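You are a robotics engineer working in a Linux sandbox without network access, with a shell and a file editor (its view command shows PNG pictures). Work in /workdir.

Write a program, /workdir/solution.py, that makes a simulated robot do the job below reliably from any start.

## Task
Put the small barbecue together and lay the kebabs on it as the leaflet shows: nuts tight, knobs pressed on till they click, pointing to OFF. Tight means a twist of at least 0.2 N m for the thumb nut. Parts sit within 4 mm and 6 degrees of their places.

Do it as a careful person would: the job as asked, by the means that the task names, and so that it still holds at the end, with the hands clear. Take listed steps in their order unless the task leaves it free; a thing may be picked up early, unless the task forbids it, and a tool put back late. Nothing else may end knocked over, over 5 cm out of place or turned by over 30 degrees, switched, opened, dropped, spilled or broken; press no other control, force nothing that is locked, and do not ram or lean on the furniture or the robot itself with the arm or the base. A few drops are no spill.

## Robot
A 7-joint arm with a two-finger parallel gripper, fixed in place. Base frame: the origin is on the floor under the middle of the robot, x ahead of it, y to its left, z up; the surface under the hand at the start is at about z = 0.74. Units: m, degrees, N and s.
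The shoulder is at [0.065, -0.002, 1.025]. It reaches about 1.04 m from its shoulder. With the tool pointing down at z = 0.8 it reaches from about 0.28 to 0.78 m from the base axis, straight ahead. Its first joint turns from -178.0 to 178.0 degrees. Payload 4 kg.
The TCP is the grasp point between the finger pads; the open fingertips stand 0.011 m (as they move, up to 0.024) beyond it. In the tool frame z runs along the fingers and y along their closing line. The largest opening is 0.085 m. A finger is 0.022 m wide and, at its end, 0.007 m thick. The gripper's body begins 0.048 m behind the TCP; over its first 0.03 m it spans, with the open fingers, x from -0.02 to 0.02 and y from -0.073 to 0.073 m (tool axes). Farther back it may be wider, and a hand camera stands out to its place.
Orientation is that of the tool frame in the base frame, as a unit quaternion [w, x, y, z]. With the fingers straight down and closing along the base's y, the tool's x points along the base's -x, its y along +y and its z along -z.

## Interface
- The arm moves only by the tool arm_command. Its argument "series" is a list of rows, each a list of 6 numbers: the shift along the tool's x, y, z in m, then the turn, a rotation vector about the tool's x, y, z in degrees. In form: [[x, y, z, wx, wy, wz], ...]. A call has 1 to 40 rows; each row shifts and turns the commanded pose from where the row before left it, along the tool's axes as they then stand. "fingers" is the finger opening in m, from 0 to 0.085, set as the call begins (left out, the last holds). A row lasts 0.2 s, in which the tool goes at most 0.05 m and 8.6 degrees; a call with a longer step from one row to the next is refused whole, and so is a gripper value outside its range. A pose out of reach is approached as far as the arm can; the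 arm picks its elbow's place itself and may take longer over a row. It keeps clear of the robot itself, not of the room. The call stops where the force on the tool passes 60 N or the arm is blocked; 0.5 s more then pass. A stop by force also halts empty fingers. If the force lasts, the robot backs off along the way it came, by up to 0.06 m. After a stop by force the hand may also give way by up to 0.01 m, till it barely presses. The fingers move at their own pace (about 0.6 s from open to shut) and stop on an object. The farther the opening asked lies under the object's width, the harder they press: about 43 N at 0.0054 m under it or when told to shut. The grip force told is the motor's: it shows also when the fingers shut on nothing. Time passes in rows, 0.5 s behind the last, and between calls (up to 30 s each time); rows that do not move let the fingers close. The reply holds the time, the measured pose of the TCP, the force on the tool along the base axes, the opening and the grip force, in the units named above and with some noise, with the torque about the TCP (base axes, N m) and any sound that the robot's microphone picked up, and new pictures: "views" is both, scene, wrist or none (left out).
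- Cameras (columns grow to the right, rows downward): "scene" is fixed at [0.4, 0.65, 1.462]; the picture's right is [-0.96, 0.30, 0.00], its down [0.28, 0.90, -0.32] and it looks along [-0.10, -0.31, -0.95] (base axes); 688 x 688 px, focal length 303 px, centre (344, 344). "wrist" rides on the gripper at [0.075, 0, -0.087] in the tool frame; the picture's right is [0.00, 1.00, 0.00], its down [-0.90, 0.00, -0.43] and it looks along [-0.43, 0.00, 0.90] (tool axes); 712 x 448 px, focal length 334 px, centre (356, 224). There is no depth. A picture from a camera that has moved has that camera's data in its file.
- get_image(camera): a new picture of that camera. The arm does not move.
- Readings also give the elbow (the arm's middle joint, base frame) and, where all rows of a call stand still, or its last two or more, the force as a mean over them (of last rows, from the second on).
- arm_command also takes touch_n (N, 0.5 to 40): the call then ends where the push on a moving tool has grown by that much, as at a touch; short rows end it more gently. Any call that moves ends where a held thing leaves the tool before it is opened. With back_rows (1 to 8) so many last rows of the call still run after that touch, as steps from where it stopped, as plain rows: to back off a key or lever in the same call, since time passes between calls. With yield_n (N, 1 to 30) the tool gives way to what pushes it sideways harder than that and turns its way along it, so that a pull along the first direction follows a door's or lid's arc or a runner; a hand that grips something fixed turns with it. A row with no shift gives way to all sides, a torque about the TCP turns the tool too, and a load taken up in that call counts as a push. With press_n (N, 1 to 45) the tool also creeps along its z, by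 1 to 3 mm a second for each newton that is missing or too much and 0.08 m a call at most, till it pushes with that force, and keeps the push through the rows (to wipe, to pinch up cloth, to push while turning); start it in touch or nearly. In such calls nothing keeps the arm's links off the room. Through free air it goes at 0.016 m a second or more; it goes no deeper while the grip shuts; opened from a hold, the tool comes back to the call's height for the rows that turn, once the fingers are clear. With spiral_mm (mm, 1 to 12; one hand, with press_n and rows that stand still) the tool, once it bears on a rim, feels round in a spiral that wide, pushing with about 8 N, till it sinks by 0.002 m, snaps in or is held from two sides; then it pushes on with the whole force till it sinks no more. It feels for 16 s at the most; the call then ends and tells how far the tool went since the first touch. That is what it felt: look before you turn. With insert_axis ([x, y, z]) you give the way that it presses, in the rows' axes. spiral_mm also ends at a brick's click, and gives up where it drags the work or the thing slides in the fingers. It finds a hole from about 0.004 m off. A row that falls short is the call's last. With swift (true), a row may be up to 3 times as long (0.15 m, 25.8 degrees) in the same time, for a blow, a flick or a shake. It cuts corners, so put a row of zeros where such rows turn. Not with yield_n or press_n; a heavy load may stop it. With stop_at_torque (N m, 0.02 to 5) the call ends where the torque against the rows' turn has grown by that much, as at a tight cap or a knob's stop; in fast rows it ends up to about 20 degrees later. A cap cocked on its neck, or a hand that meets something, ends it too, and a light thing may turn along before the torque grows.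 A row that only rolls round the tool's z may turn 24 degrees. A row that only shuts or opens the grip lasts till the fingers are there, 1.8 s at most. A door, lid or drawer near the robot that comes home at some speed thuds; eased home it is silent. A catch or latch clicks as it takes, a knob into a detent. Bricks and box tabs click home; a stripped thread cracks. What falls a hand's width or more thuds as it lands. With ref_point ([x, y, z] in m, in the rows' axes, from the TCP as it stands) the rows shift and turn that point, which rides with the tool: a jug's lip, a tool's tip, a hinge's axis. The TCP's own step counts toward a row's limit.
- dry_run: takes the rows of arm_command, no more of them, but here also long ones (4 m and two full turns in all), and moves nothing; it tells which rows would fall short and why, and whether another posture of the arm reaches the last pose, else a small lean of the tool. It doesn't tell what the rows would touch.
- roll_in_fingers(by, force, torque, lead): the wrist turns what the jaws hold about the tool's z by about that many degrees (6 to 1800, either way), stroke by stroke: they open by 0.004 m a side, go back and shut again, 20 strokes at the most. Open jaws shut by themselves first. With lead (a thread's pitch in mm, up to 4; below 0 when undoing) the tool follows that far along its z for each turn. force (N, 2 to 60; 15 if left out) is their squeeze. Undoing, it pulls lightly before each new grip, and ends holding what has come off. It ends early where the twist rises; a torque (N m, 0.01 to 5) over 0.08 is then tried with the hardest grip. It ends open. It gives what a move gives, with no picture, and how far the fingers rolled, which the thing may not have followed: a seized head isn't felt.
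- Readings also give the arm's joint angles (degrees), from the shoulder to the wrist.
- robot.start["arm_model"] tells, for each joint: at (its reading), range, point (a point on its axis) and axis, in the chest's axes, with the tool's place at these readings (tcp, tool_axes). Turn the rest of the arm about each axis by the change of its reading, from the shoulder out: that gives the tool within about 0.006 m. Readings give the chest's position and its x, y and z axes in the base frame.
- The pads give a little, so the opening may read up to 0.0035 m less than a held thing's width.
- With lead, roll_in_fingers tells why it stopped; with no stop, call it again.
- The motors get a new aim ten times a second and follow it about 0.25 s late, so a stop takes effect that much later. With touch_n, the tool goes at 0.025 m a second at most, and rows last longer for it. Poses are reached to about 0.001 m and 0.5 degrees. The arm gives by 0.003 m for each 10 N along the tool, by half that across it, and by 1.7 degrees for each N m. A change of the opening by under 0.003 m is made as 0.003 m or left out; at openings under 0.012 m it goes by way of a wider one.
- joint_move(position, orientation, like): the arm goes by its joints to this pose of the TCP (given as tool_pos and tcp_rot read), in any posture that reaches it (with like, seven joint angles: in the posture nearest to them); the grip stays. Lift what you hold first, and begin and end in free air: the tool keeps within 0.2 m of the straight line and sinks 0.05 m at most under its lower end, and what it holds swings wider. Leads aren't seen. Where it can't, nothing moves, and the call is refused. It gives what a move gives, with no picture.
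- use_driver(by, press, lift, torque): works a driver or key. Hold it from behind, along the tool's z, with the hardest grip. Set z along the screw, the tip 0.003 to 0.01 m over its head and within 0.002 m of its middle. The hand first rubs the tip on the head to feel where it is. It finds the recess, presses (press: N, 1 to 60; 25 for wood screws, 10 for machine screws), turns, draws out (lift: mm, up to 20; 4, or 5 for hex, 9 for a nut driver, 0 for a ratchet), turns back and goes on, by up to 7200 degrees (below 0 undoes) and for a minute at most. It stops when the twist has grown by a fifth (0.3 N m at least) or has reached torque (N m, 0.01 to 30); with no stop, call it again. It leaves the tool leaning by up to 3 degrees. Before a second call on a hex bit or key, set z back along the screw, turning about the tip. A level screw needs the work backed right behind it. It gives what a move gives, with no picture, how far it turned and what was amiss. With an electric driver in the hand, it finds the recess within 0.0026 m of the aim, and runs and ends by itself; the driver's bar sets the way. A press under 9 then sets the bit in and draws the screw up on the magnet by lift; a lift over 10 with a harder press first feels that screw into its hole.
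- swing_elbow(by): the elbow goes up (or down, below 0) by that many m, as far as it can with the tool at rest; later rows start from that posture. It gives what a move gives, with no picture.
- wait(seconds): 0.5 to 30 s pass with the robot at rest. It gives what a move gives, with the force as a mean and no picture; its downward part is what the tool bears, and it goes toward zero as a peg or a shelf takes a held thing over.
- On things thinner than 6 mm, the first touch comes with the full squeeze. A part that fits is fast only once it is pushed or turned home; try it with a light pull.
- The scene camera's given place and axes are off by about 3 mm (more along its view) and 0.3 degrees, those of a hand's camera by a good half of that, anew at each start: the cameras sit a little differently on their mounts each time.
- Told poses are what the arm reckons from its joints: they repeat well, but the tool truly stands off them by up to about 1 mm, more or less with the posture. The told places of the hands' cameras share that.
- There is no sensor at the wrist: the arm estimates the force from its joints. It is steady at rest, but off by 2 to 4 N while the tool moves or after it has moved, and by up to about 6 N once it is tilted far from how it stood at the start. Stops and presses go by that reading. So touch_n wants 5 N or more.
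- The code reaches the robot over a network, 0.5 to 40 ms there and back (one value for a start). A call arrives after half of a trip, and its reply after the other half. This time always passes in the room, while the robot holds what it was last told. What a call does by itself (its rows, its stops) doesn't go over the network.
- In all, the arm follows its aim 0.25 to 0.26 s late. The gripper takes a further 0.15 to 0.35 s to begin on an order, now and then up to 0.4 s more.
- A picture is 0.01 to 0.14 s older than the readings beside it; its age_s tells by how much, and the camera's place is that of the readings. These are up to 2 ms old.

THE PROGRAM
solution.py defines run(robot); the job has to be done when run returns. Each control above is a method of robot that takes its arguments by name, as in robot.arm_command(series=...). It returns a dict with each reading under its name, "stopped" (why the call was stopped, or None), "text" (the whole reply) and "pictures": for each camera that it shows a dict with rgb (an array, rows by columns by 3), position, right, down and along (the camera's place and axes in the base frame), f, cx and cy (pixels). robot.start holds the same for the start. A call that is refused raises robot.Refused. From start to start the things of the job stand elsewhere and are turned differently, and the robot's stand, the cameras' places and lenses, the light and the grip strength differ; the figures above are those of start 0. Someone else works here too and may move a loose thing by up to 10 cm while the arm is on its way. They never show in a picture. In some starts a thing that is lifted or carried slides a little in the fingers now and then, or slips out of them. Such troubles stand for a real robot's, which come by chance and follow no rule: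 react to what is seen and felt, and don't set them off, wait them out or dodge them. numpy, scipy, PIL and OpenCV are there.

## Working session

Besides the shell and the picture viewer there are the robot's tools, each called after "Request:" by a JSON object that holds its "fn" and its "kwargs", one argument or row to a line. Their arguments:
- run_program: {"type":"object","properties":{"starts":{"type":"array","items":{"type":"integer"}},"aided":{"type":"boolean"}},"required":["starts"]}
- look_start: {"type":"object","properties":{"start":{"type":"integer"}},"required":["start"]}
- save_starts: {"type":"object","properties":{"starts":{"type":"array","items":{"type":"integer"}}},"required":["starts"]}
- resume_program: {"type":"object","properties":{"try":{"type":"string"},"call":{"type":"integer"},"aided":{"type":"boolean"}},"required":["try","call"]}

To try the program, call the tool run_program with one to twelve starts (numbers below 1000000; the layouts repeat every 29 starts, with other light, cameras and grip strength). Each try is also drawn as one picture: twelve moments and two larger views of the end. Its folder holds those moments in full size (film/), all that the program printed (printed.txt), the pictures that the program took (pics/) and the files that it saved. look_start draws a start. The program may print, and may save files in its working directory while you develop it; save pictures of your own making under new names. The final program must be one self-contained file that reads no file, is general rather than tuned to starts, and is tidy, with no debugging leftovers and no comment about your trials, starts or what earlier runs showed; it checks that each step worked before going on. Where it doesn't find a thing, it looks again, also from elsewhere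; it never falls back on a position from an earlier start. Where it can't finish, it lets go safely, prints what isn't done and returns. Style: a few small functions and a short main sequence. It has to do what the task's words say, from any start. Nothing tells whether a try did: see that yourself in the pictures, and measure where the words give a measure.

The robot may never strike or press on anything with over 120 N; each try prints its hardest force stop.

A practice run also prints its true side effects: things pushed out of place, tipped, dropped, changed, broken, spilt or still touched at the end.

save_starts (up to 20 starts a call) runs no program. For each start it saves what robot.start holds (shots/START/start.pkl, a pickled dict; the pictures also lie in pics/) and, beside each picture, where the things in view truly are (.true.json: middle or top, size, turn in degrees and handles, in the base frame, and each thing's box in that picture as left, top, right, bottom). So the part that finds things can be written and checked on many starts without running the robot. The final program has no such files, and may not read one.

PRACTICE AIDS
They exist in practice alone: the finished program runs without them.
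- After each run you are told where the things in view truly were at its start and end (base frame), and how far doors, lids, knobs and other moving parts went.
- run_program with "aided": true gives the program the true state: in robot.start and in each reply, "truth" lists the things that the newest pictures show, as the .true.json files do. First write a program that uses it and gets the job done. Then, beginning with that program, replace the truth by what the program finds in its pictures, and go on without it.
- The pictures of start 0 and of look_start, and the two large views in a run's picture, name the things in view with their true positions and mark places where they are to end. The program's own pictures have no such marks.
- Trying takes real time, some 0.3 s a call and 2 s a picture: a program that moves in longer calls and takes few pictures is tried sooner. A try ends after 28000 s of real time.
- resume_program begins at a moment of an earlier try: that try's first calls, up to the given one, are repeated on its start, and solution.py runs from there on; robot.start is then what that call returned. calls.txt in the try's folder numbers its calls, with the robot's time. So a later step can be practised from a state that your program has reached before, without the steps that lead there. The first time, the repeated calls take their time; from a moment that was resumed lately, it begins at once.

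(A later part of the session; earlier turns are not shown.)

```bash
cd /workdir && ls && wc -l src/* && cat src/a_geom.py src/b_shapes.py src/c_vision.py
```

```text
B.pkl
__pycache__
ba.py
core.py
dev.py
ed.py
hook.py
lg.py
m1.py
m2.py
m3.py
m4.py
mech.py
mk.py
pics
q0.pkl
q1.pkl
runs
shots
solution.py
src
start0
sv.py
t1.py
t2.py
t3.py
t4.py
t5.py
t6.py
t7.py
t8.py
t9.py
tl.py
v
x1.py
xlib.py
   85 src/a_geom.py
  284 src/b_shapes.py
  251 src/c_vision.py
  155 src/d_plan.py
   90 src/e_arm.py
  120 src/f_world.py
  352 src/g_job.py
 1337 total
"""Assembles the small barbecue and lays the kebabs on it, in the leaflet's order.

Poses are 4 x 4 matrices. The barbecue's frame has x toward its back and y to its left; a
part's frame lies in the middle of its underside, with x along the part.
"""
from contextlib import suppress
from dataclasses import dataclass, field, replace
from functools import cache, cached_property
from itertools import product

import cv2
import numpy as np
from scipy.optimize import least_squares
from scipy.spatial.transform import Rotation

cv2.setNumThreads(1)

TABLE_Z = 0.74
OPEN = 0.085
UP = np.array([0.0, 0.0, 1.0])
SIDES = (-1, 1)


class Setback(Exception):
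    """A step did not work out."""


# ---------------------------------------------------------------- geometry

def frame(x=0.0, y=0.0, z=0.0, rx=0.0, ry=0.0, rz=0.0):
    """The pose with this position and rotation vector (degrees)."""
    return frames(np.array([[x, y, z, rx, ry, rz]], float))[0]


def frames(rows):
    poses = np.tile(np.eye(4), (len(rows), 1, 1))
    poses[:, :3, :3] = Rotation.from_rotvec(rows[:, 3:], degrees=True).as_matrix()
    poses[:, :3, 3] = rows[:, :3]
    return poses


def numbers(pose):
    """The position and rotation vector (degrees) of a pose."""
    return np.r_[pose[:3, 3], Rotation.from_matrix(pose[:3, :3]).as_rotvec(degrees=True)]


def inverse(pose):
    return np.linalg.inv(pose)


def carry(pose, points):
    """Points given in a pose's frame (or in each of many), in the frame around it."""
    turned = np.asarray(points, float) @ np.swapaxes(pose[..., :3, :3], -1, -2)
    return turned + (pose[:3, 3] if pose.ndim == 2 else pose[:, None, :3, 3])


def shifted(pose, by):
    return frame(*by) @ pose


def heading(pose):
    return np.degrees(np.arctan2(pose[1, 0], pose[0, 0]))


def slant(pose):
    """The angle between a pose's z axis and the vertical."""
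    return np.degrees(np.arccos(min(1.0, abs(pose[2, 2]))))


def wrap(angle, period=360):
    return (angle + period / 2) % period - period / 2


def apart(a, b):
    return np.linalg.norm(a[:3, 3] - b[:3, 3])


def ramp(value, low, high):
    return np.clip((value - low) / (high - low), 0, 1)


def grid(xs, ys, zs):
    return np.stack(np.meshgrid(xs, ys, zs, indexing="ij"), axis=-1).reshape(-1, 3).astype(float)


# ---------------------------------------------------------------- what the things look like

COLOURS = TABLE, STEEL, DARK, BRASS, RED, ORANGE, GREEN, GLARE = range(8)


@dataclass(eq=False)
class Shape:
    """A thing's edges and coloured spots (to see it) and its boxes (to keep clear of it)."""
    name: str
    period: float = 360                 # the turn about z after which it looks the same
    edge_rows: list = field(default_factory=list)
    spot_rows: list = field(default_factory=list)
    boxes: list = field(default_factory=list)

    def line(self, a, b, count=4, radius=0.0, facing=UP):
        """A straight edge; with a radius, both outlines of a rod along it."""
        a, b = np.array(a, float), np.array(b, float)
        along = (b - a) / np.linalg.norm(b - a)
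        for share, side in product((np.arange(count) + 0.5) / count, {radius, -radius}):
            self.edge_rows.append([*(a + share * (b - a)), *along, *facing, side])

    def outline(self, xs, ys, z, counts=(4, 4)):
        for x, y in zip(xs, ys):
            self.line((xs[0], y, z), (xs[1], y, z), counts[0])
            self.line((x, ys[0], z), (x, ys[1], z), counts[1])

    def circle(self, x, y, z, radius, count=12, side=0):
        """A level circle; with side 1 or -1 only the half toward or away from the eye shows."""
        for angle in np.arange(count) * 2 * np.pi / count:
            out = np.array([np.cos(angle), np.sin(angle), 0])
            self.edge_rows.append([*((x, y, z) + radius * out), -out[1], out[0], 0,
                                   *(side * out if side else UP), 0])

    def paint(self, points, colour, weight):
        """Spots that have a colour or, with a negative weight, must not have it."""
        self.spot_rows += [[*point, colour, weight / len(points)] for point in points]

    def box(self, xs, ys, zs):
        self.boxes.append(np.sort([xs, ys, zs], axis=1).T)

    @cached_property
    def edges(self):
        return np.array(self.edge_rows)

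    @cached_property
    def spots(self):
        return np.array(self.spot_rows)

    @cached_property
    def alone(self):
        """The same shape where anything may lie behind it."""
        return replace(self, spot_rows=[spot for spot in self.spot_rows if spot[4] > 0])

    @cached_property
    def corners(self):
        return grid(*np.c_[self.hull.min(axis=0), self.hull.max(axis=0)])

    @cached_property
    def hull(self):
        """Points over the surface of the boxes."""
        return np.vstack([box_points(box) for box in self.boxes])


def box_points(box):
    step = np.clip(np.median(box[1] - box[0]) / 3, 0.007, 0.025)
    points = grid(*(np.linspace(a, b, 2 + int((b - a) / step)) for a, b in box.T))
    return points[(np.isclose(points, box[0]) | np.isclose(points, box[1])).any(axis=1)]


def ring(radius, z, count=8):
    angles = np.arange(count) * 2 * np.pi / count
    return np.c_[radius * np.cos(angles), radius * np.sin(angles), np.full(count, z)]


def span(half, count=None):
    return np.linspace(-half, half, count or 2)


RIM, STUD_TOP, STEM_TOP = 0.085, 0.103, 0.054
RAILS = {"back": 0.093, "front": -0.093}
STUDS = {"left": 0.138, "right": -0.138}
BAYS = {"left": 0.062, "right": -0.062}
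STEM_X = -0.138


def barbecue_shape():
    shape = Shape("barbecue")
    shape.outline(span(0.1047), span(0.16), RIM, (14, 22))
    shape.outline(span(0.0816), span(0.1487), RIM, (12, 20))
    shape.outline((-0.1748, -0.1047), span(0.1198), 0.0398, (6, 16))
    for x, y in product(RAILS.values(), STUDS.values()):
        shape.line((x, y, RIM + 0.005), (x, y, STUD_TOP - 0.002), 2, radius=0.003)
    for y in BAYS.values():
        shape.line((STEM_X, y, 0.042), (STEM_X, y, STEM_TOP - 0.002), 2, radius=0.003)
        for end, side in product(SIDES, SIDES):
            ends = (end * 0.063, end * 0.0816)
            shape.outline(ends, (y + side * 0.0289, y + side * 0.0331), 0.0604, (2, 1))
            shape.outline(ends, (y + side * 0.0133, y + side * 0.0259), 0.0505, (2, 1))
    shape.paint(np.vstack([grid(span(0.093), span(0.12, 7), RIM),
                           grid(span(0.07, 4), span(0.154), RIM)]), DARK, 2)
    shape.paint(grid((-0.165, -0.15), span(0.105, 6), 0.04), STEEL, 1)
    shape.paint(grid((-0.165, -0.15), span(0.105, 6), 0.04), DARK, -0.5)
    shape.paint(np.vstack([grid(0.125, span(0.15, 5), RIM), grid(span(0.1, 4), span(0.18), RIM),
                           grid(-0.19, span(0.11, 4), 0.04)]), DARK, -1)
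    shape.paint(np.vstack([grid(-0.19, span(0.11, 4), 0.04), grid(-0.16, span(0.14), 0.04)]), TABLE, 1)
    for side in SIDES:
        shape.box((side * 0.0815, side * 0.105), span(0.16), (0, RIM))
        shape.box(span(0.105), (side * 0.149, side * 0.16), (0, RIM))
        for y in BAYS.values():
            shape.box((side * 0.063, side * 0.082), (y - 0.033, y + 0.033), (0, 0.026))
            for wing in SIDES:
                shape.box((side * 0.063, side * 0.082), (y + wing * 0.011, y + wing * 0.033), (0, 0.05))
    shape.box(span(0.105), span(0.16), (0, 0.018))
    shape.box((-0.175, -0.105), span(0.12), (0, 0.04))
    shape.box(span(0.09), span(0.178), (0, 0.004))
    shape.box((0.105, 0.131), span(0.007), (0.02, 0.045))
    for x, y in product(RAILS.values(), STUDS.values()):
        shape.box(x + span(0.003), y + span(0.003), (RIM + 0.001, STUD_TOP))
    for y in BAYS.values():
        shape.box(STEM_X + span(0.003), y + span(0.003), (0.041, STEM_TOP))
    return shape


def leaflet_shape():
    """The frame lies in the middle of the front's lower edge; the front leans back."""
    shape, top = Shape("leaflet"), np.array([0.14, 0, 0.265])
    shape.line((0, -0.21, 0), (0, 0.21, 0), 20)
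    for y in span(0.21):
        shape.line((0, y, 0), (0, y, 0) + top / 2, 8)
    front = np.vstack([grid(0, span(0.2, 7), 0) + share * top for share in (0.04, 0.2, 0.36)])
    shape.paint(front, STEEL, 1)
    shape.paint(np.vstack([grid(-0.012, span(0.2, 7), 0), grid(-0.005, span(0.225), 0)]), TABLE, 1)
    for share in np.arange(0, 1, 0.1):
        shape.box((share * top[0], 0.195), span(0.212), (0, (share + 0.1) * top[2]))
    return shape


def burner_shape():
    shape = Shape("burner tube", 180)
    for end in SIDES:
        shape.outline((end * 0.0646, end * 0.079), span(0.0097), 0.02, (3, 5))
    shape.line((-0.06, 0, 0.01), (0.06, 0, 0.01), 12, radius=0.009)
    shape.paint(grid(span(0.073, 9), span(0.004), 0.017), BRASS, 2)
    shape.paint(np.vstack([grid(span(0.06, 5), span(0.016), 0.01), grid(span(0.09), 0, 0.01)]), BRASS, -1)
    shape.box(span(0.0795), span(0.01), (0, 0.02))
    return shape


def cover_shape():
    shape = Shape("flame cover", 180)
    shape.line((-0.08, 0, 0.028), (0.08, 0, 0.028), 10)
    for side in SIDES:
        shape.line((-0.08, side * 0.025, 0.015), (0.08, side * 0.025, 0.015), 14)
        for x in span(0.0797):
            shape.line((x, side * 0.025, 0.015), (x, 0, 0.028), 5)
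    shape.paint(grid(span(0.072, 7), span(0.017), 0.019), STEEL, 2)
    shape.paint(np.vstack([grid(span(0.07, 5), span(0.033), 0.015),
                           grid(span(0.089), span(0.012), 0.02)]), STEEL, -1.5)
    shape.box(span(0.08), span(0.025), (0, 0.02))
    shape.box(span(0.08), span(0.012), (0.02, 0.028))
    return shape


def rail_shape():
    shape = Shape("skewer rail", 180)
    shape.outline(span(0.152), span(0.011), 0.004, (22, 4))
    for side in SIDES:
        shape.circle(side * 0.138, 0, 0.004, 0.0038, 8)
        for x in (0.014, 0.036, 0.064, 0.086, 0.098):
            shape.line((side * x, -0.002, 0.03), (side * x, 0.002, 0.03), 1)
        for x in (0.02, 0.03, 0.07, 0.08):
            shape.line((side * x, -0.002, 0.019), (side * x, 0.002, 0.019), 1)
        for x in (-0.05, 0, 0.05):
            shape.line((x - 0.014, side * 0.002, 0.03), (x + 0.014, side * 0.002, 0.03), 3)
    ends = grid((-0.147, -0.125, -0.11, 0.11, 0.125, 0.147), span(0.005), 0.004)
    shape.paint(np.vstack([ends, grid(span(0.08, 5), span(0.006), 0.004)]), STEEL, 2)
    shape.paint(np.vstack([grid(span(0.14, 7), span(0.019), 0.004),
                           grid(span(0.162), span(0.004), 0.004)]), STEEL, -1.5)
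    shape.box(span(0.152), span(0.011), (0, 0.004))
    shape.box(span(0.098), span(0.002), (0.004, 0.03))
    return shape


def nut_shape():
    shape = Shape("thumb nut", 1)
    shape.circle(0, 0, 0.016, 0.003, 16)
    shape.circle(0, 0, 0.0155, 0.0127, 24, side=-1)
    shape.circle(0, 0, 0.016, 0.012, 24, side=1)
    shape.paint(ring(0.008, 0.016), BRASS, 2)
    shape.paint(ring(0.021, 0.012, 12), BRASS, -1)
    shape.box(span(0.012), span(0.012), (0, 0.016))
    return shape


def knob_shape():
    """The white mark points along -x."""
    shape = Shape("gas knob")
    shape.circle(0, 0, 0.0202, 0.015, 24, side=-1)
    shape.circle(0, 0, 0.0005, 0.0158, 24, side=1)
    shape.outline((-0.0135, -0.002), span(0.0017), 0.0213, (6, 2))
    shape.paint(np.delete(ring(0.01, 0.021), 4, axis=0), RED, 2)
    shape.paint(grid((-0.011, -0.008, -0.005), 0, 0.021), RED, -0.5)
    shape.paint(ring(0.026, 0.01, 12), RED, -1)
    shape.box(span(0.015), span(0.015), (0, 0.021))
    return shape


def kebab_shape(name, meat):
    """The handle lies toward -x."""
    shape, cubes = Shape(name), np.arange(4) * 0.034 - 0.017
    shape.line((-0.142, 0, 0.012), (-0.08, 0, 0.012), 8, radius=0.0092)
    shape.line((-0.072, 0, 0.013), (-0.034, 0, 0.013), 5, radius=0.0038)
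    shape.line((0.11, 0, 0.013), (0.142, 0, 0.013), 4, radius=0.0038)
    shape.line((-0.0305, -0.008, 0.015), (-0.0305, 0.008, 0.015), 5)
    shape.line((-0.076, -0.006, 0.013), (-0.076, 0.006, 0.013), 4)
    shape.line((-0.1455, -0.006, 0.019), (-0.1455, 0.006, 0.019), 4)
    for x in cubes:
        shape.line((x - 0.007, 0, 0.013), (x + 0.007, 0, 0.013), 3, radius=0.0132)
        for edge in (x + 0.015, x + 0.019):
            shape.line((edge, -0.008, 0.022), (edge, 0.008, 0.022), 2)
    shape.paint(grid(np.r_[cubes - 0.005, cubes + 0.005], span(0.005), 0.024), meat, 2)
    shape.paint(grid(cubes + 0.017, span(0.005), 0.023), GREEN, 0.5)
    shape.paint(grid((-0.137, -0.12, -0.1, -0.084), span(0.003), 0.02), ORANGE, 1)
    shape.paint(grid((-0.062, -0.045, 0.12), 0, 0.013), meat, -0.5)
    shape.box((-0.146, -0.076), span(0.009), (0.003, 0.021))
    shape.box((-0.076, 0.146), span(0.004), (0.011, 0.013))
    shape.box((-0.03, 0.104), span(0.013), (0, 0.024))
    return shape


def tray_shape():
    shape = Shape("tray", 180)
    for side in SIDES:
        shape.line((-0.145, side * 0.1125, 0.012), (0.145, side * 0.1125, 0.012), 12)
        shape.line((side * 0.16, -0.1, 0.012), (side * 0.16, 0.1, 0.012), 10)
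        shape.box(span(0.16), (side * 0.108, side * 0.1125), (0, 0.012))
        shape.box((side * 0.155, side * 0.16), span(0.1125), (0, 0.012))
    shape.box(span(0.16), span(0.1125), (0, 0.003))
    border = np.vstack([grid(span(0.14, 6), span(0.102), 0.004), grid(span(0.151), span(0.052, 3), 0.004)])
    shape.paint(border, TABLE, -1)
    shape.paint(np.vstack([border, grid(span(0.12, 4), span(0.052, 3), 0.004)]), STEEL, 1)
    shape.paint(np.vstack([grid(span(0.14, 6), span(0.125), 0.01), grid(span(0.172), span(0.09, 4), 0.01)]),
                TABLE, 1.5)
    return shape


BARBECUE, LEAFLET, TRAY = barbecue_shape(), leaflet_shape(), tray_shape()
BURNER, COVER, RAIL, NUT, KNOB = burner_shape(), cover_shape(), rail_shape(), nut_shape(), knob_shape()
LAMB, CHICKEN = kebab_shape("lamb kebab", RED), kebab_shape("chicken kebab", ORANGE)
COUNTS = {TRAY: 1, LAMB: 2, CHICKEN: 2, COVER: 2, RAIL: 2, BURNER: 2, KNOB: 2, NUT: 4}


@dataclass(eq=False)
class Thing:
    shape: Shape
    pose: np.ndarray
    seen_from: float = np.inf           # the camera's distance when the pose was measured


def fingertip(gap):
    """How far the fingertips stand beyond the TCP at an opening."""
    return np.sqrt(0.057 ** 2 - (gap / 2 - 0.0057) ** 2) - 0.0325


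@cache
def hand_shape(gap):
    """The hand in the tool's frame; the first boxes are the fingers."""
    shape, tip, face = Shape("hand"), fingertip(gap), gap / 2
    for side, (half, inner, outer, back, front) in product(SIDES, (
            (0.011, 0, 0.007, -0.0375, -0.0005), (0.0075, 0.005, 0.014, -0.045, -0.009),
            (0.016, 0.002, 0.017, -0.07, -0.041), (0.0135, 0.015, 0.036, -0.08, -0.048))):
        shape.box(span(half), (side * (face + inner), side * (face + outer)), (tip + back, tip + front))
    shape.box(span(0.02), span(min(0.073, face + 0.05)), (-0.095, -0.048))
    shape.box((-0.053, 0.04), span(0.04), (-0.135, -0.085))
    shape.box((0.04, 0.095), span(0.015), (-0.12, -0.078))
    shape.box((0.04, 0.08), span(0.047), (-0.175, -0.13))
    shape.box(span(0.046), span(0.046), (-0.35, -0.135))
    return shape


def hand(gap):
    return hand_shape(round(float(np.clip(gap, 0, OPEN)), 3))


# ---------------------------------------------------------------- seeing

TABLE_TINT = np.array([0.63, 1.0, 0.95], np.float32)
BINS = 8


class View:
    """A picture with its camera's pose, and the colours and edges found in it."""

    def __init__(self, picture, tool=None, mount=None, gap=None):
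        self.rgb, self.tool, self.gap = np.asarray(picture["rgb"])[..., :3], tool, gap
        self.focal, self.centre = picture["f"], np.array([picture["cx"], picture["cy"]]) - 0.5
        self.size = np.array(self.rgb.shape[1::-1])
        self.camera = camera_pose(picture) if tool is None else tool @ mount

    def pixels(self, seen):
        """Where points given in the camera's frame lie in the picture."""
        return seen[..., :2] * (self.focal / np.maximum(seen[..., 2:], 1e-3)) + self.centre

    def look_up(self, seen):
        """The row and column of each point, and whether the picture shows that pixel."""
        spot = np.clip(self.pixels(seen) + 0.5, 0, self.size - 1).astype(int)
        return spot[..., 1], spot[..., 0], self.shown[spot[..., 1], spot[..., 0]]

    def colour_at(self, points, colour):
        row, column, shown = self.look_up(carry(inverse(self.camera), points))
        return self.colours[colour, row, column] / 255 * shown

    @cached_property
    def shown(self):
        """The pixels that the hand's own fingers leave free."""
        mask = np.zeros(self.rgb.shape[:2], np.uint8)
        mask[2:-2, 2:-2] = 1
        for box in hand(self.gap).boxes[:8] if self.tool is not None else ():
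            corners = self.pixels(carry(inverse(self.camera) @ self.tool, grid(*box.T)))
            cv2.fillConvexPoly(mask, cv2.convexHull(corners.round().astype(np.int32)), 0)
        return cv2.erode(mask, np.ones((3, 3))).astype(bool)

    @cached_property
    def colours(self):
        """How much (0 to 255) each pixel has of each of the COLOURS, with the table as the white balance."""
        rgb = cv2.GaussianBlur(np.float32(self.rgb), (0, 0), 0.7) + 4
        r, g, b = rgb[::4, ::4].reshape(-1, 3).T
        teal = (g > 1.25 * r) & (b > 1.15 * r) & (g > 60)
        level = 130
        if teal.mean() > 0.03:
            tint = np.median(np.c_[r, g, b][teal], axis=0)
            level = tint[1]
            rgb *= np.clip(TABLE_TINT * level / tint, 0.92, 1.08)
        r, g, b = np.moveaxis(rgb, 2, 0)
        cool, warm, hue = (g - r) / g, (r - b) / r, (g - b) / np.maximum(r - b, 1)
        grey = ramp(cool, 0.24, 0.14) * ramp(warm, 0.33, 0.22) * ramp(b / g, 0.62, 0.72)
        strong, bright = ramp(warm, 0.22, 0.38), ramp(np.maximum(r, g) / level, 0.6, 0.8)
        return np.stack([np.uint8(255 * share) for share in (
            ramp(cool, 0.14, 0.24) * ramp(b / g, 0.65, 0.8) * ramp(g / level, 0.3, 0.5),
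            grey * bright,
            grey * (1 - bright),
            strong * ramp(hue, 0.45, 0.6) * ramp(cool, 0.3, 0.15),
            strong * ramp(hue, 0.3, 0.18),
            strong * ramp(hue, 0.2, 0.32) * ramp(hue, 0.8, 0.66),
            ramp(cool, 0.1, 0.25) * ramp(b / g, 0.8, 0.62),
            ramp(np.float32(self.rgb[..., :2].min(axis=2)), 235, 250))])

    @cached_property
    def tones(self):
        return cv2.GaussianBlur(np.sqrt(np.float32(self.rgb) + 10), (0, 0), 0.8)

    @cached_property
    def edge_distance(self):
        """For each of the BINS directions, each pixel's distance to an edge that runs so."""
        slopes = np.stack([cv2.Sobel(self.tones, cv2.CV_32F, *order) for order in ((1, 0), (0, 1))])
        channel = (slopes ** 2).sum(axis=0).argmax(axis=2)
        dx, dy = np.take_along_axis(slopes, channel[None, ..., None], axis=3)[..., 0]
        edge = cv2.Canny(*((100 * d).astype(np.int16) for d in (dx, dy)), 60, 120, L2gradient=True) > 0
        way = np.arctan2(dx, -dy) * BINS / np.pi
        others = (np.uint8(~(edge & (abs(wrap(way - k, BINS)) < 1.1))) for k in range(BINS))
        return np.stack([np.uint8(cv2.distanceTransform(mask, cv2.DIST_L2, 3).clip(0, 255)) for mask in others])


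def camera_pose(picture):
    pose = frame(*picture["position"])
    axes = np.column_stack([picture[axis] for axis in ("right", "down", "along")])
    pose[:3, :3] = Rotation.from_matrix(axes).as_matrix()
    return pose


def unhidden(view, points, things):
    """Which of the points none of the things hides."""
    free = np.ones(len(points), bool)
    for thing in things:
        start = carry(inverse(thing.pose), points)
        way = carry(inverse(thing.pose), view.camera[:3, 3]) - start + 1e-9
        for low, high in thing.shape.boxes:
            a, b = (low + 0.001 - start) / way, (high - 0.001 - start) / way
            enter, leave = np.minimum(a, b).max(axis=1), np.maximum(a, b).min(axis=1)
            free &= (enter > leave) | (leave < 0)
    return free


def share_shown(view, thing, hiders):
    points = carry(thing.pose, thing.shape.spots[:, :3])
    return (view.look_up(carry(inverse(view.camera), points))[2] & unhidden(view, points, hiders)).mean()


def edges_seen(placed, edges):
    """Edge points and a point a little along each, in the camera's frame, and which face it."""
    turn = np.swapaxes(placed[..., :3, :3], -1, -2)
    points, along = carry(placed, edges[:, :3]), edges[:, 3:6] @ turn
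    facing = ((edges[:, 6:9] @ turn) * points).sum(axis=-1) < 0
    across = np.cross(along, points)
    points = points + edges[:, 9:] * across / (np.linalg.norm(across, axis=-1, keepdims=True) + 1e-9)
    return points, points + 0.001 * along, facing


def colour_score(view, spots, seen, least=0.3):
    """How well the spots shown (counted as the least share of all or more) have their colours."""
    row, column, shown = view.look_up(seen)
    has, weight = view.colours[spots[:, 3].astype(int), row, column] / 255, abs(spots[:, 4])
    may_have = np.maximum(has, view.colours[GLARE, row, column] / 255)
    agrees = np.where(spots[:, 4] > 0, may_have - 0.5, 0.5 - has) * shown
    return 0.5 + agrees @ weight / np.maximum(shown @ weight, least * weight.sum())


def edge_score(view, edges, placed, slack):
    """The share of the visible edge points that have an edge within the slack (m).

    Edges along and across the shape count alike, however few there are of one kind.
    """
    points, ahead, facing = edges_seen(placed, edges)
    row, column, shown = view.look_up(points)
    step = view.pixels(ahead) - view.pixels(points)
    way = np.round(np.arctan2(step[..., 1], step[..., 0]) * BINS / np.pi).astype(int) % BINS
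    reach = 1.5 + slack * view.focal / np.maximum(points[..., 2], 0.05)
    near = np.exp(-(view.edge_distance[way, row, column] / reach) ** 2)
    shown, kinds = shown & facing, np.c_[edges[:, 3] ** 2, 1 - edges[:, 3] ** 2]
    shares = ((near * shown) @ kinds + 0.2) / np.maximum(shown @ kinds + 0.2, 0.1 * kinds.sum(axis=0) + 1)
    return np.sqrt(shares.prod(axis=-1))


def rater(view, shape, pose, hiders):
    """A function that gives the colour and edge scores of a shape at poses near this one."""
    spots, edges = (rows[unhidden(view, carry(pose, rows[:, :3]), hiders)] for rows in (shape.spots, shape.edges))

    def rate(poses, slack=0.0003):
        if len(spots) < 4 or len(edges) < 8:
            return np.zeros((2, len(poses)))
        placed = inverse(view.camera) @ poses
        return np.array([colour_score(view, spots, carry(placed, spots[:, :3])),
                         edge_score(view, edges, placed, slack)])
    return rate


def search(view, shape, pose, spread, hiders, count):
    """The best pose around a guess; spread tells how far to try each of its six numbers."""
    rate, chance = rater(view, shape, pose, hiders), np.random.default_rng(0)
    best, scale = np.zeros((1, 6)), 1.0
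    size = np.linalg.norm(spread[:3]) + np.radians(spread[3:].max()) * abs(shape.edges[:, :3]).mean()
    for _ in range(5):
        trials = best[chance.integers(len(best), size=count)] + chance.normal(size=(count, 6)) * spread * scale
        trials = np.vstack([best, trials])
        scores = (0.3 + 0.7 * scale, 1) @ rate(pose @ frames(trials), 0.35 * size * scale)
        scores -= 0.004 * ((trials / np.maximum(spread, 1e-9)) ** 2).sum(axis=1)
        best, scale = trials[np.argsort(-scores)[:8]], 0.5 * scale
    return best[0]


def edge_matches(view, shape, pose, reach, hiders=()):
    """Model edge points with the picture's edge found across each: point, normal and weight."""
    points, ahead, facing = edges_seen(inverse(view.camera) @ pose, shape.edges)
    keep = facing & view.look_up(points)[2] & unhidden(view, carry(view.camera, points), hiders)
    if not keep.any():
        return shape.edges[:0], np.zeros((0, 2)), np.zeros((0, 2)), np.zeros(0)
    pixel = view.pixels(points[keep])
    normal = (view.pixels(ahead[keep]) - pixel)[:, ::-1] * (1, -1)
    normal /= np.linalg.norm(normal, axis=1, keepdims=True) + 1e-9
    steps = np.arange(-reach - 1, reach + 1.1, 0.5)
    line = (pixel[:, None] + normal[:, None] * steps[:, None]).astype(np.float32)
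    profile = cv2.remap(view.tones, line[..., 0], line[..., 1], cv2.INTER_CUBIC)
    slope, steps = np.linalg.norm(profile[:, 2:] - profile[:, :-2], axis=2), steps[2:-2]
    before, at, after = slope[:, :-2], slope[:, 1:-1], slope[:, 2:]
    merit = ((at >= before) & (at > after)) * np.tanh(at / 0.6) / (1 + (steps / reach) ** 2)
    index = np.arange(len(merit)), merit.argmax(axis=1)
    bend = np.minimum(before[index] - 2 * at[index] + after[index], -1e-6)
    offset = steps[index[1]] + np.clip(0.25 * (before[index] - after[index]) / bend, -0.5, 0.5)
    weight = ramp(at[index], 0.15, 0.5) * (merit[index] > 0)
    return shape.edges[keep], pixel + normal * offset[:, None], normal, weight


def misfit(view, placed, matches):
    edges, found, normal, weight = matches
    return ((view.pixels(edges_seen(placed, edges)[0]) - found) * normal).sum(axis=1) * weight


def solve(residuals, spread, start, softness):
    """The numbers that make the residuals (pixels) small while they stay within their spread."""
    free = spread > 0

    def expand(values):
        full = np.zeros(len(spread))
        full[free] = values * spread[free]
        return full

    def cost(values):
        errors = residuals(expand(values))
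        return np.r_[softness * np.sign(errors) * np.sqrt(np.log1p((errors / softness) ** 2)), values]

    return expand(least_squares(cost, start[free] / spread[free], method="lm", max_nfev=100, xtol=1e-3).x)


def fit(view, shape, pose, spread, hiders=(), count=200):
    """The pose near the given one at which the shape suits the picture, and how well (0 to 1)."""
    spread, placed = np.array(spread, float), inverse(view.camera) @ pose
    change = search(view, shape, pose, spread, hiders, count)
    for reach in (4, 2.5):
        matches = edge_matches(view, shape, pose @ frame(*change), reach, hiders)
        change = solve(lambda c: misfit(view, placed @ frame(*c), matches), spread, change, reach / 3)
    pose = pose @ frame(*change)
    colour, edges = rater(view, shape, pose, hiders)(pose[None])[:, 0]
    return pose, edges * ramp(colour, 0.5, 0.78)


def refit(view, shape, pose, near, far, hiders=()):
    """Fits a shape close to where it should be, unless a pose farther off suits clearly better."""
    close, wide = fit(view, shape.alone, pose, near, hiders), fit(view, shape.alone, pose, far, hiders, 600)
    return wide if wide[1] > close[1] + 0.08 else close


def flat(shift, turn):
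    """The spread of a thing that lies on a level surface."""
    return np.array([shift, shift, 0, 0, 0, turn])


def proposals(view, shape, places, headings, count):
    """The poses, from all places and headings, at which the shape's colours agree best."""
    if not len(places):
        return []
    seen, scores = carry(inverse(view.camera), places)[:, None], np.zeros((len(headings), len(places)))
    few = slice(None, None, 1 + len(shape.spots) // 12)
    for row, turn in zip(scores, headings):
        spots = carry(frame(rz=turn), shape.spots[:, :3]) @ view.camera[:3, :3]
        likely = colour_score(view, shape.spots[few], seen + spots[few], 0.9) > 0.66
        row[likely] = colour_score(view, shape.spots, seen[likely] + spots, 0.9)
    best, found = scores.max(axis=0), []
    while len(found) < count and best.max() > 0.66:
        index = best.argmax()
        found.append(frame(*places[index], rz=headings[scores[:, index].argmax()]))
        offset = abs(carry(inverse(found[-1]), places))
        best[(offset[:, :2] < np.maximum(0.6 * abs(shape.hull[:, :2]).max(axis=0), 0.02)).all(axis=1)] = 0
    return found
```

```bash
cd /workdir && cat src/d_plan.py src/e_arm.py src/f_world.py
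```

```text
# ---------------------------------------------------------------- reaching and keeping clear

SHOULDER = np.array([0.06, 0.0, 1.025])
WRIST_BACK, NEAREST, FARTHEST = 0.3095, 0.255, 0.725
CLEAR_OF_MAST = 74                      # the elbow's azimuth that keeps it off the robot's camera mast
FACE_DOWN = frame(rx=180)


def azimuth(point):
    return np.degrees(np.arctan2(point[1] - SHOULDER[1], point[0] - SHOULDER[0]))


def from_polar(angle, radius, height, side_lean, lean, twist):
    """A tool pose told about the first joint; the twist is close to the last joint's angle."""
    return (frame(*SHOULDER[:2], rz=angle) @ frame(radius, 0, height, side_lean, lean)
            @ frame(rz=twist) @ FACE_DOWN)


def to_polar(pose):
    angle = azimuth(pose[:3, 3])
    local = inverse(frame(*SHOULDER[:2], rz=angle)) @ pose @ FACE_DOWN
    swing = np.cross(UP, local[:3, 2])
    swing *= slant(local) / (np.linalg.norm(swing) + 1e-12)
    return np.array([angle, local[0, 3], local[2, 3], *swing[:2], heading(frame(0, 0, 0, *-swing) @ local)])


def wrist_offset(pose):
    return pose[:3, 3] - WRIST_BACK * pose[:3, 2] - SHOULDER


def in_reach(pose):
    return NEAREST <= np.linalg.norm(wrist_offset(pose)) <= FARTHEST and abs(to_polar(pose)[5]) < 160


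def into_reach(pose):
    """The pose, drawn toward the robot or away from it as far as the arm's length asks."""
    wrist = wrist_offset(pose)
    radius = np.hypot(*wrist[:2])
    limits = np.sqrt(np.maximum(np.square([NEAREST, FARTHEST]) - wrist[2] ** 2, 0.15 ** 2))
    return shifted(pose, (*wrist[:2] * (np.clip(radius, *limits) / radius - 1), 0))


def clearance(points, things, enough=0.03):
    """How far the points stay from the things' boxes, counted up to what is enough."""
    low, high = points.min(axis=0) - enough, points.max(axis=0) + enough
    for thing in things:
        corners = carry(thing.pose, thing.shape.corners)
        if (corners.min(axis=0) > high).any() or (corners.max(axis=0) < low).any():
            continue
        local, boxes = carry(inverse(thing.pose), points), np.array(thing.shape.boxes)
        near = (local > boxes[:, 0].min(axis=0) - enough) & (local < boxes[:, 1].max(axis=0) + enough)
        local = local[near.all(axis=1), None]
        outside = np.maximum(np.maximum(boxes[:, 0] - local, local - boxes[:, 1]), 0)
        enough = np.linalg.norm(outside, axis=2).min(initial=enough)
    return enough


def between(a, b, step, turn):
    """The tool's poses from one set of polar numbers to another."""
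    change = abs(b - a)
    length = np.hypot(np.radians(change[0]) * max(a[1], b[1]), np.hypot(*change[1:3]))
    count = 1 + int(max(length / step, (abs(b - a)[[0, 5]].sum() + np.hypot(*change[3:5])) / turn))
    return [into_reach(from_polar(*a + (b - a) * k / count)) for k in range(1, count + 1)]


def route(start, goal, body, things, floor):
    """The lowest free way for the body (points in the tool's frame), in two parts: up and round, then in.

    Turning the hand swings the elbow, so it is turned well away from the mast.
    """
    def free(poses, margin):
        return all(clearance(points, things, margin) >= margin and points[:, 2].min() > TABLE_Z + margin
                   for points in (carry(pose, body) for pose in poses))

    lowest = max(floor, min(start[2], goal[2]))
    for rise, radius in sorted(product(np.arange(0, 0.4, 0.02), (1, 0.55, 0.45, 0.35)),
                               key=lambda way: way[0] + 0.1 * (1 - way[1])):
        corners = np.array([start, start, start, goal, goal, goal])
        corners[1:5, 2] = np.maximum(corners[1:5, 2], lowest + rise)
        corners[2:4, 1] = np.minimum(corners[2:4, 1], radius)
        if abs(goal - start).max() > 25:
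            corners[2:4, 0] = np.minimum(corners[2:4, 0], CLEAR_OF_MAST)
        legs = [between(a, b, 0.03, 6) if abs(a - b).max() > 1e-6 else []
                for a, b in zip(corners, corners[1:])]
        if free(sum(legs[1:4], []), 0.022) and free(legs[0][1:] + legs[4][:-1], 0.002):
            return sum(legs[:3], []), sum(legs[3:], [])
    raise Setback("no free way for the hand")


def viewpoint(target, turn, lean, distance, mount):
    """The tool pose, with this heading and lean, whose camera looks at the target."""
    pose = frame(*target, rz=turn) @ frame(ry=-lean) @ FACE_DOWN
    return into_reach(pose @ frame(*-carry(mount, (0, 0, distance))))


@dataclass
class Hold:
    """How a kind of part is taken."""
    width: float                        # what the opening reads with the part in the jaws
    opening: float                      # to come down round it
    tip_height: float                   # of the fingertips over the part's underside
    along: tuple                        # where to take it along the tool's x, the best place first
    turns: tuple = (0, 180)
    rolls: tuple = (0, -8, 8)


ALL_ROUND, WIDE_ROLLS = tuple(range(0, 360, 10)), (0, -8, 8, -16, 16, -24, 24)
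HOLDS = {
    BURNER: Hold(0.018, 0.033, 0.003, (0, -0.02, 0.02, -0.045, 0.045), rolls=WIDE_ROLLS),
    COVER: Hold(0.05, 0.061, 0.0035, (0, -0.02, 0.02, -0.04, 0.04, -0.06, 0.06, -0.074, 0.074)),
    RAIL: Hold(0.004, 0.022, 0.0085, (0, -0.05, 0.05, -0.085, 0.085), rolls=WIDE_ROLLS),
    NUT: Hold(0.026, 0.037, 0.004, (0, -0.005, 0.005), ALL_ROUND, (0,)),
    KNOB: Hold(0.032, 0.043, 0.004, (0, -0.005, 0.005), ALL_ROUND, (0,)),
    LAMB: Hold(0.017, 0.033, 0.0036, (-0.09,), (180, 0)),
    CHICKEN: Hold(0.017, 0.033, 0.0036, (-0.09,), (180, 0)),
}


@dataclass
class Grasp:
    cost: float
    approach: np.ndarray                # the tool's pose in the part's frame as the jaws close
    closed: np.ndarray                  # and once they have closed: a rail tilts to suit them


@cache
def grasps(shape):
    """The ways to grip a part, the best first."""
    hold, found = HOLDS[shape], []
    tip, round_part = fingertip(hold.width), hold.turns == ALL_ROUND
    tips = grid(span(0.009), span(hold.opening / 2 + 0.007), tip)
    for x, turn, lean, roll in product(hold.along, hold.turns, range(-48, 49, 6), hold.rolls):
        place = frame(rz=turn) @ frame(x) if round_part else frame(x, rz=turn)
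        rolled, square = (place @ frame(rx=angle) @ frame(ry=lean) @ FACE_DOWN @ frame(z=0.011 - tip)
                          for angle in (roll, 0))
        lift = (hold.tip_height - carry(rolled, tips)[:, 2].min()) * UP
        cost = abs(x - hold.along[0]) / (0.002 if round_part else 0.025) + abs(lean) / 12 + (lean / 30) ** 2
        found.append(Grasp(cost + abs(roll) / 2, shifted(rolled, lift),
                           shifted(square if shape is RAIL else rolled, lift)))
    return sorted(found, key=lambda grasp: grasp.cost)


def likenesses(shape, pose):
    """The poses in which a shape looks as it does in this one."""
    return [pose @ frame(rz=turn) for turn in range(0, 360, max(shape.period, 30))]


def effort(tool, lift, gap, things):
    """How awkward it is to come down to a tool pose from the lift above it; inf if it can't be."""
    if not (in_reach(tool) and in_reach(shifted(tool, lift * UP))):
        return np.inf
    room = clearance(carry(tool, hand(gap).hull), things, 0.012)
    return np.inf if room < 0.002 else 0.012 / (room - 0.001) - 1 + (to_polar(tool)[5] / 120) ** 2


# ---------------------------------------------------------------- the arm

REST = [0.0] * 6
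ELBOW_SWING = np.array([1, 0, 1.6, 0, -0.7, 0, 0.6])    # how the joints share a swing of the elbow


class Arm:
    """Moves the tool to poses, works the jaws and takes pictures."""

    def __init__(self, robot):
        self.robot, self.reply, self.clicks = robot, robot.start, 0
        self.aim = self.pose
        self.told_mount = self.mount = inverse(self.pose) @ camera_pose(robot.start["pictures"]["wrist"])

    @property
    def pose(self):
        pose = frame(*self.reply["tool_pos"])
        pose[:3, :3] = Rotation.from_quat(np.roll(self.reply["tcp_rot"], -1)).as_matrix()
        return pose

    @property
    def gap(self):
        return self.reply["finger_gap"]

    @property
    def polar(self):
        values, last_joint = to_polar(self.aim), self.reply["joint angles"][6]
        values[5] = last_joint + wrap(values[5] - last_joint)
        return values

    def call(self, control, **arguments):
        self.reply = getattr(self.robot, control)(**arguments)
        self.clicks += "snap" in self.reply["text"]

    def follow(self, poses, **options):
        """Runs through the poses, a row for each; tells whether the arm got through them."""
        for first in range(0, len(poses), 39):
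            stretch = [self.aim, *poses[first:first + 39]]
            rows = [numbers(inverse(a) @ b).tolist() for a, b in zip(stretch, stretch[1:])]
            self.call("arm_command", series=rows + [REST], **options)
            if self.reply["stopped"] or "out of reach" in self.reply["text"]:
                self.aim = self.pose
                return False
            self.aim = stretch[-1] @ frame(*numbers(inverse(stretch[-1]) @ self.pose) / 2)
        return True

    def place_elbow(self, goal):
        """Puts the elbow on top of the arm, or as far aside as keeps it off the mast at the goal."""
        here, there = (azimuth(wrist_offset(pose) + SHOULDER) for pose in (self.aim, goal))
        aside = min(0, CLEAR_OF_MAST - there)
        if abs(self.reply["joint angles"][0] - here - aside) > (10 if aside else 22):
            like = np.array([here, 30, 0, 80, 0, 70, to_polar(self.aim)[5]]) + aside * ELBOW_SWING
            turn = np.roll(Rotation.from_matrix(self.aim[:3, :3]).as_quat(), 1)
            with suppress(self.robot.Refused):
                self.call("joint_move", position=self.aim[:3, 3].tolist(), orientation=turn.tolist(),
                          like=like.tolist())

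    def move(self, goal, step=0.015, **options):
        """Goes straight to a pose."""
        change = numbers(inverse(self.aim) @ goal)
        count = 1 + int(max(np.linalg.norm(change[:3]) / step, np.linalg.norm(change[3:]) / 4))
        return self.follow([self.aim @ frame(*change * k / count) for k in range(1, count + 1)], **options)

    def settle(self, goal):
        """Goes to a pose nearby as exactly as the arm can."""
        for _ in range(3):
            self.move(goal)
            if apart(self.pose, goal) < 0.0005 and abs(numbers(inverse(goal) @ self.pose)[3:]).max() < 0.3:
                return

    def rise(self, height, step=0.015):
        return self.move(into_reach(shifted(self.pose, height * UP)), step)

    def jaws(self, opening):
        self.call("arm_command", series=[REST] * 5, fingers=float(opening))

    def press(self, force, rows=5, **options):
        """Pushes straight down, then takes the pose reached as the aim."""
        self.call("arm_command", series=[REST] * rows, press_n=force,
                  insert_axis=(-self.pose[2, :3]).tolist(), **options)
        self.aim = self.pose

    def look(self):
        picture = self.robot.get_image(camera="wrist")["pictures"]["wrist"]
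        return View(picture, camera_pose(picture) @ inverse(self.told_mount), self.mount, self.gap)

    def overlook(self):
        return View(self.robot.get_image(camera="scene")["pictures"]["scene"])


# ---------------------------------------------------------------- what lies where

CONVINCING, PLAUSIBLE = 0.72, 0.5


@cache
def table_places(step):
    places = grid(np.arange(-0.6, 1.1, step), np.arange(-1, 1, step), TABLE_Z)
    radius = np.linalg.norm(places[:, :2] - SHOULDER[:2], axis=1)
    return places[(radius > 0.17) & (radius < 1.0) & (abs(azimuth(places.T)) < 150)]


def best_fit(view, shape, guesses, spread):
    """The guess that suits the picture best once it is fitted, if it convinces."""
    fits = [fit(view, shape, guess, spread, [Thing(shape, guess)] * (shape is BARBECUE)) for guess in guesses]
    pose, quality = max(fits, key=lambda result: result[1], default=(None, 0))
    return Thing(shape, pose) if quality > PLAUSIBLE else None


def amid_table(view, places, radius):
    """The places that have bare table somewhere at this distance around them."""
    return places[sum(view.colour_at(places + offset, TABLE) for offset in ring(radius, 0, 12)) > 1.5]


def spot_barbecue(view):
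    places = amid_table(view, table_places(0.015), 0.2)
    return best_fit(view, BARBECUE, proposals(view, BARBECUE, places, np.arange(-120, 121, 5), 4), flat(0.008, 3))


def spot_leaflet(view, barbecue):
    places = carry(barbecue, grid(np.arange(0.12, 0.45, 0.008), np.arange(-0.3, 0.3, 0.008), 0))
    return best_fit(view, LEAFLET, proposals(view, LEAFLET, places, heading(barbecue) + np.arange(-45, 46, 3), 2),
                    flat(0.008, 3))


def calibrate(views, barbecue, mount):
    """The hand camera's true mount and the barbecue's pose, from views of it from several sides."""
    def placed(view, change):
        return inverse(view.tool @ mount @ frame(*change[:6])) @ barbecue @ frame(*change[6:])

    hiders, change = [Thing(BARBECUE, barbecue)], np.zeros(12)
    spread = np.array([0.003, 0.003, 0.003, 0.4, 0.4, 0.4, 0.01, 0.01, 0.0005, 0, 0, 2])
    fits = [(view, *fit(view, BARBECUE, barbecue, (0.005, 0.005, 0.003, 0.2, 0.2, 1), hiders)) for view in views]
    poses = {view: pose for view, pose, quality in fits if quality > PLAUSIBLE}
    if len(poses) < 4:
        raise Setback("the barbecue is not seen from enough sides")
    for reach in (3, 2.5, 2):
        matches = {view: edge_matches(view, BARBECUE, pose, reach, hiders) for view, pose in poses.items()}
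        change = solve(lambda c: np.concatenate([misfit(view, placed(view, c), matches[view]) for view in poses]),
                       spread, change, reach / 3)
        poses = {view: view.camera @ placed(view, change) for view in poses}
    return mount @ frame(*change[:6]), barbecue @ frame(*change[6:])


class World:
    """The barbecue, what is fixed on or by it, and the loose things as last seen."""

    def __init__(self):
        self.barbecue, self.fixed, self.loose, self.surveys = None, [], [], []

    def things(self, but=None):
        return [thing for thing in self.fixed + self.loose if thing is not but]

    def barbecue_in(self, view, held=()):
        """The barbecue's pose as this picture has it, which takes out the arm's own small errors."""
        return fit(view, BARBECUE, self.barbecue, (0.0007, 0.0007, 0.0003, 0, 0, 0.1), [*self.fixed, *held])[0]

    def lacks(self, shape):
        return sum(thing.shape is shape for thing in self.things()) < COUNTS[shape]

    def update(self, view):
        """Measures the loose things in view again, forgets those gone and looks for those lacking."""
        for thing in list(self.loose):
            hiders = self.things(but=thing)
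            shown, distance = share_shown(view, thing, hiders), apart(view.camera, thing.pose)
            if shown > 0.4 and distance < thing.seen_from + 0.08:
                pose, quality = fit(view, thing.shape, thing.pose, self.spread(thing.shape), hiders)
                if quality > PLAUSIBLE:
                    thing.pose, thing.seen_from = pose, distance
                elif shown > 0.6:
                    self.loose.remove(thing)
        for shape in filter(self.lacks, COUNTS):
            self.discover(view, shape)

    @staticmethod
    def spread(shape):
        return flat(0.004, {NUT: 0, KNOB: 15}.get(shape, 2.5))

    def discover(self, view, shape):
        on_tray = shape in (LAMB, CHICKEN)
        places = table_places(0.012 if shape is TRAY else 0.005) + 0.004 * on_tray * UP
        places = places[view.look_up(carry(inverse(view.camera), places))[2]]
        own = shape.spots[shape.spots[:, 4] > 0][0]
        if shape is not TRAY:
            places = places[sum(view.colour_at(places + way, int(own[3])) for way in ring(0.009, own[2])) > 1.5]
        if not on_tray:
            places = amid_table(view, places, shape.hull[:, 1].max() + 0.02)
        others = [thing for thing in self.things() if not (on_tray and thing.shape is TRAY)]
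        places = places[unhidden(view, places + 0.0015 * UP, self.fixed if shape is TRAY else others)]
        step = {NUT: 360, KNOB: 30}.get(shape, 4)
        for guess in proposals(view, shape, places, np.arange(0, max(shape.period, step), step), 6):
            pose, quality = fit(view, shape, guess, self.spread(shape), self.things())
            thing = Thing(shape, pose, apart(view.camera, pose))
            if quality > CONVINCING and self.may_lie_there(view, thing):
                self.loose.append(thing)

    def may_lie_there(self, view, thing):
        """Whether a thing just seen is mostly in view, on the table and not in another."""
        others = [other for other in self.things() if (other.shape is TRAY) == (thing.shape is TRAY)]
        hull = thing.shape.hull
        around = carry(thing.pose, hull[hull[:, 2] == 0] * (1 + 0.015 / abs(hull).max(axis=0)))
        return (share_shown(view, thing, others) > 0.62
                and clearance(carry(thing.pose, 0.5 * hull + 0.004 * UP), others) > 0
                and (thing.shape in (LAMB, CHICKEN) or view.colour_at(around, TABLE).mean() > 0.3))

    def on_table(self, points):
        """Whether the table was seen bare at each of the points."""
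        return np.any([view.colour_at(points, TABLE) > 0.5 for view in self.surveys], axis=0).all()
```

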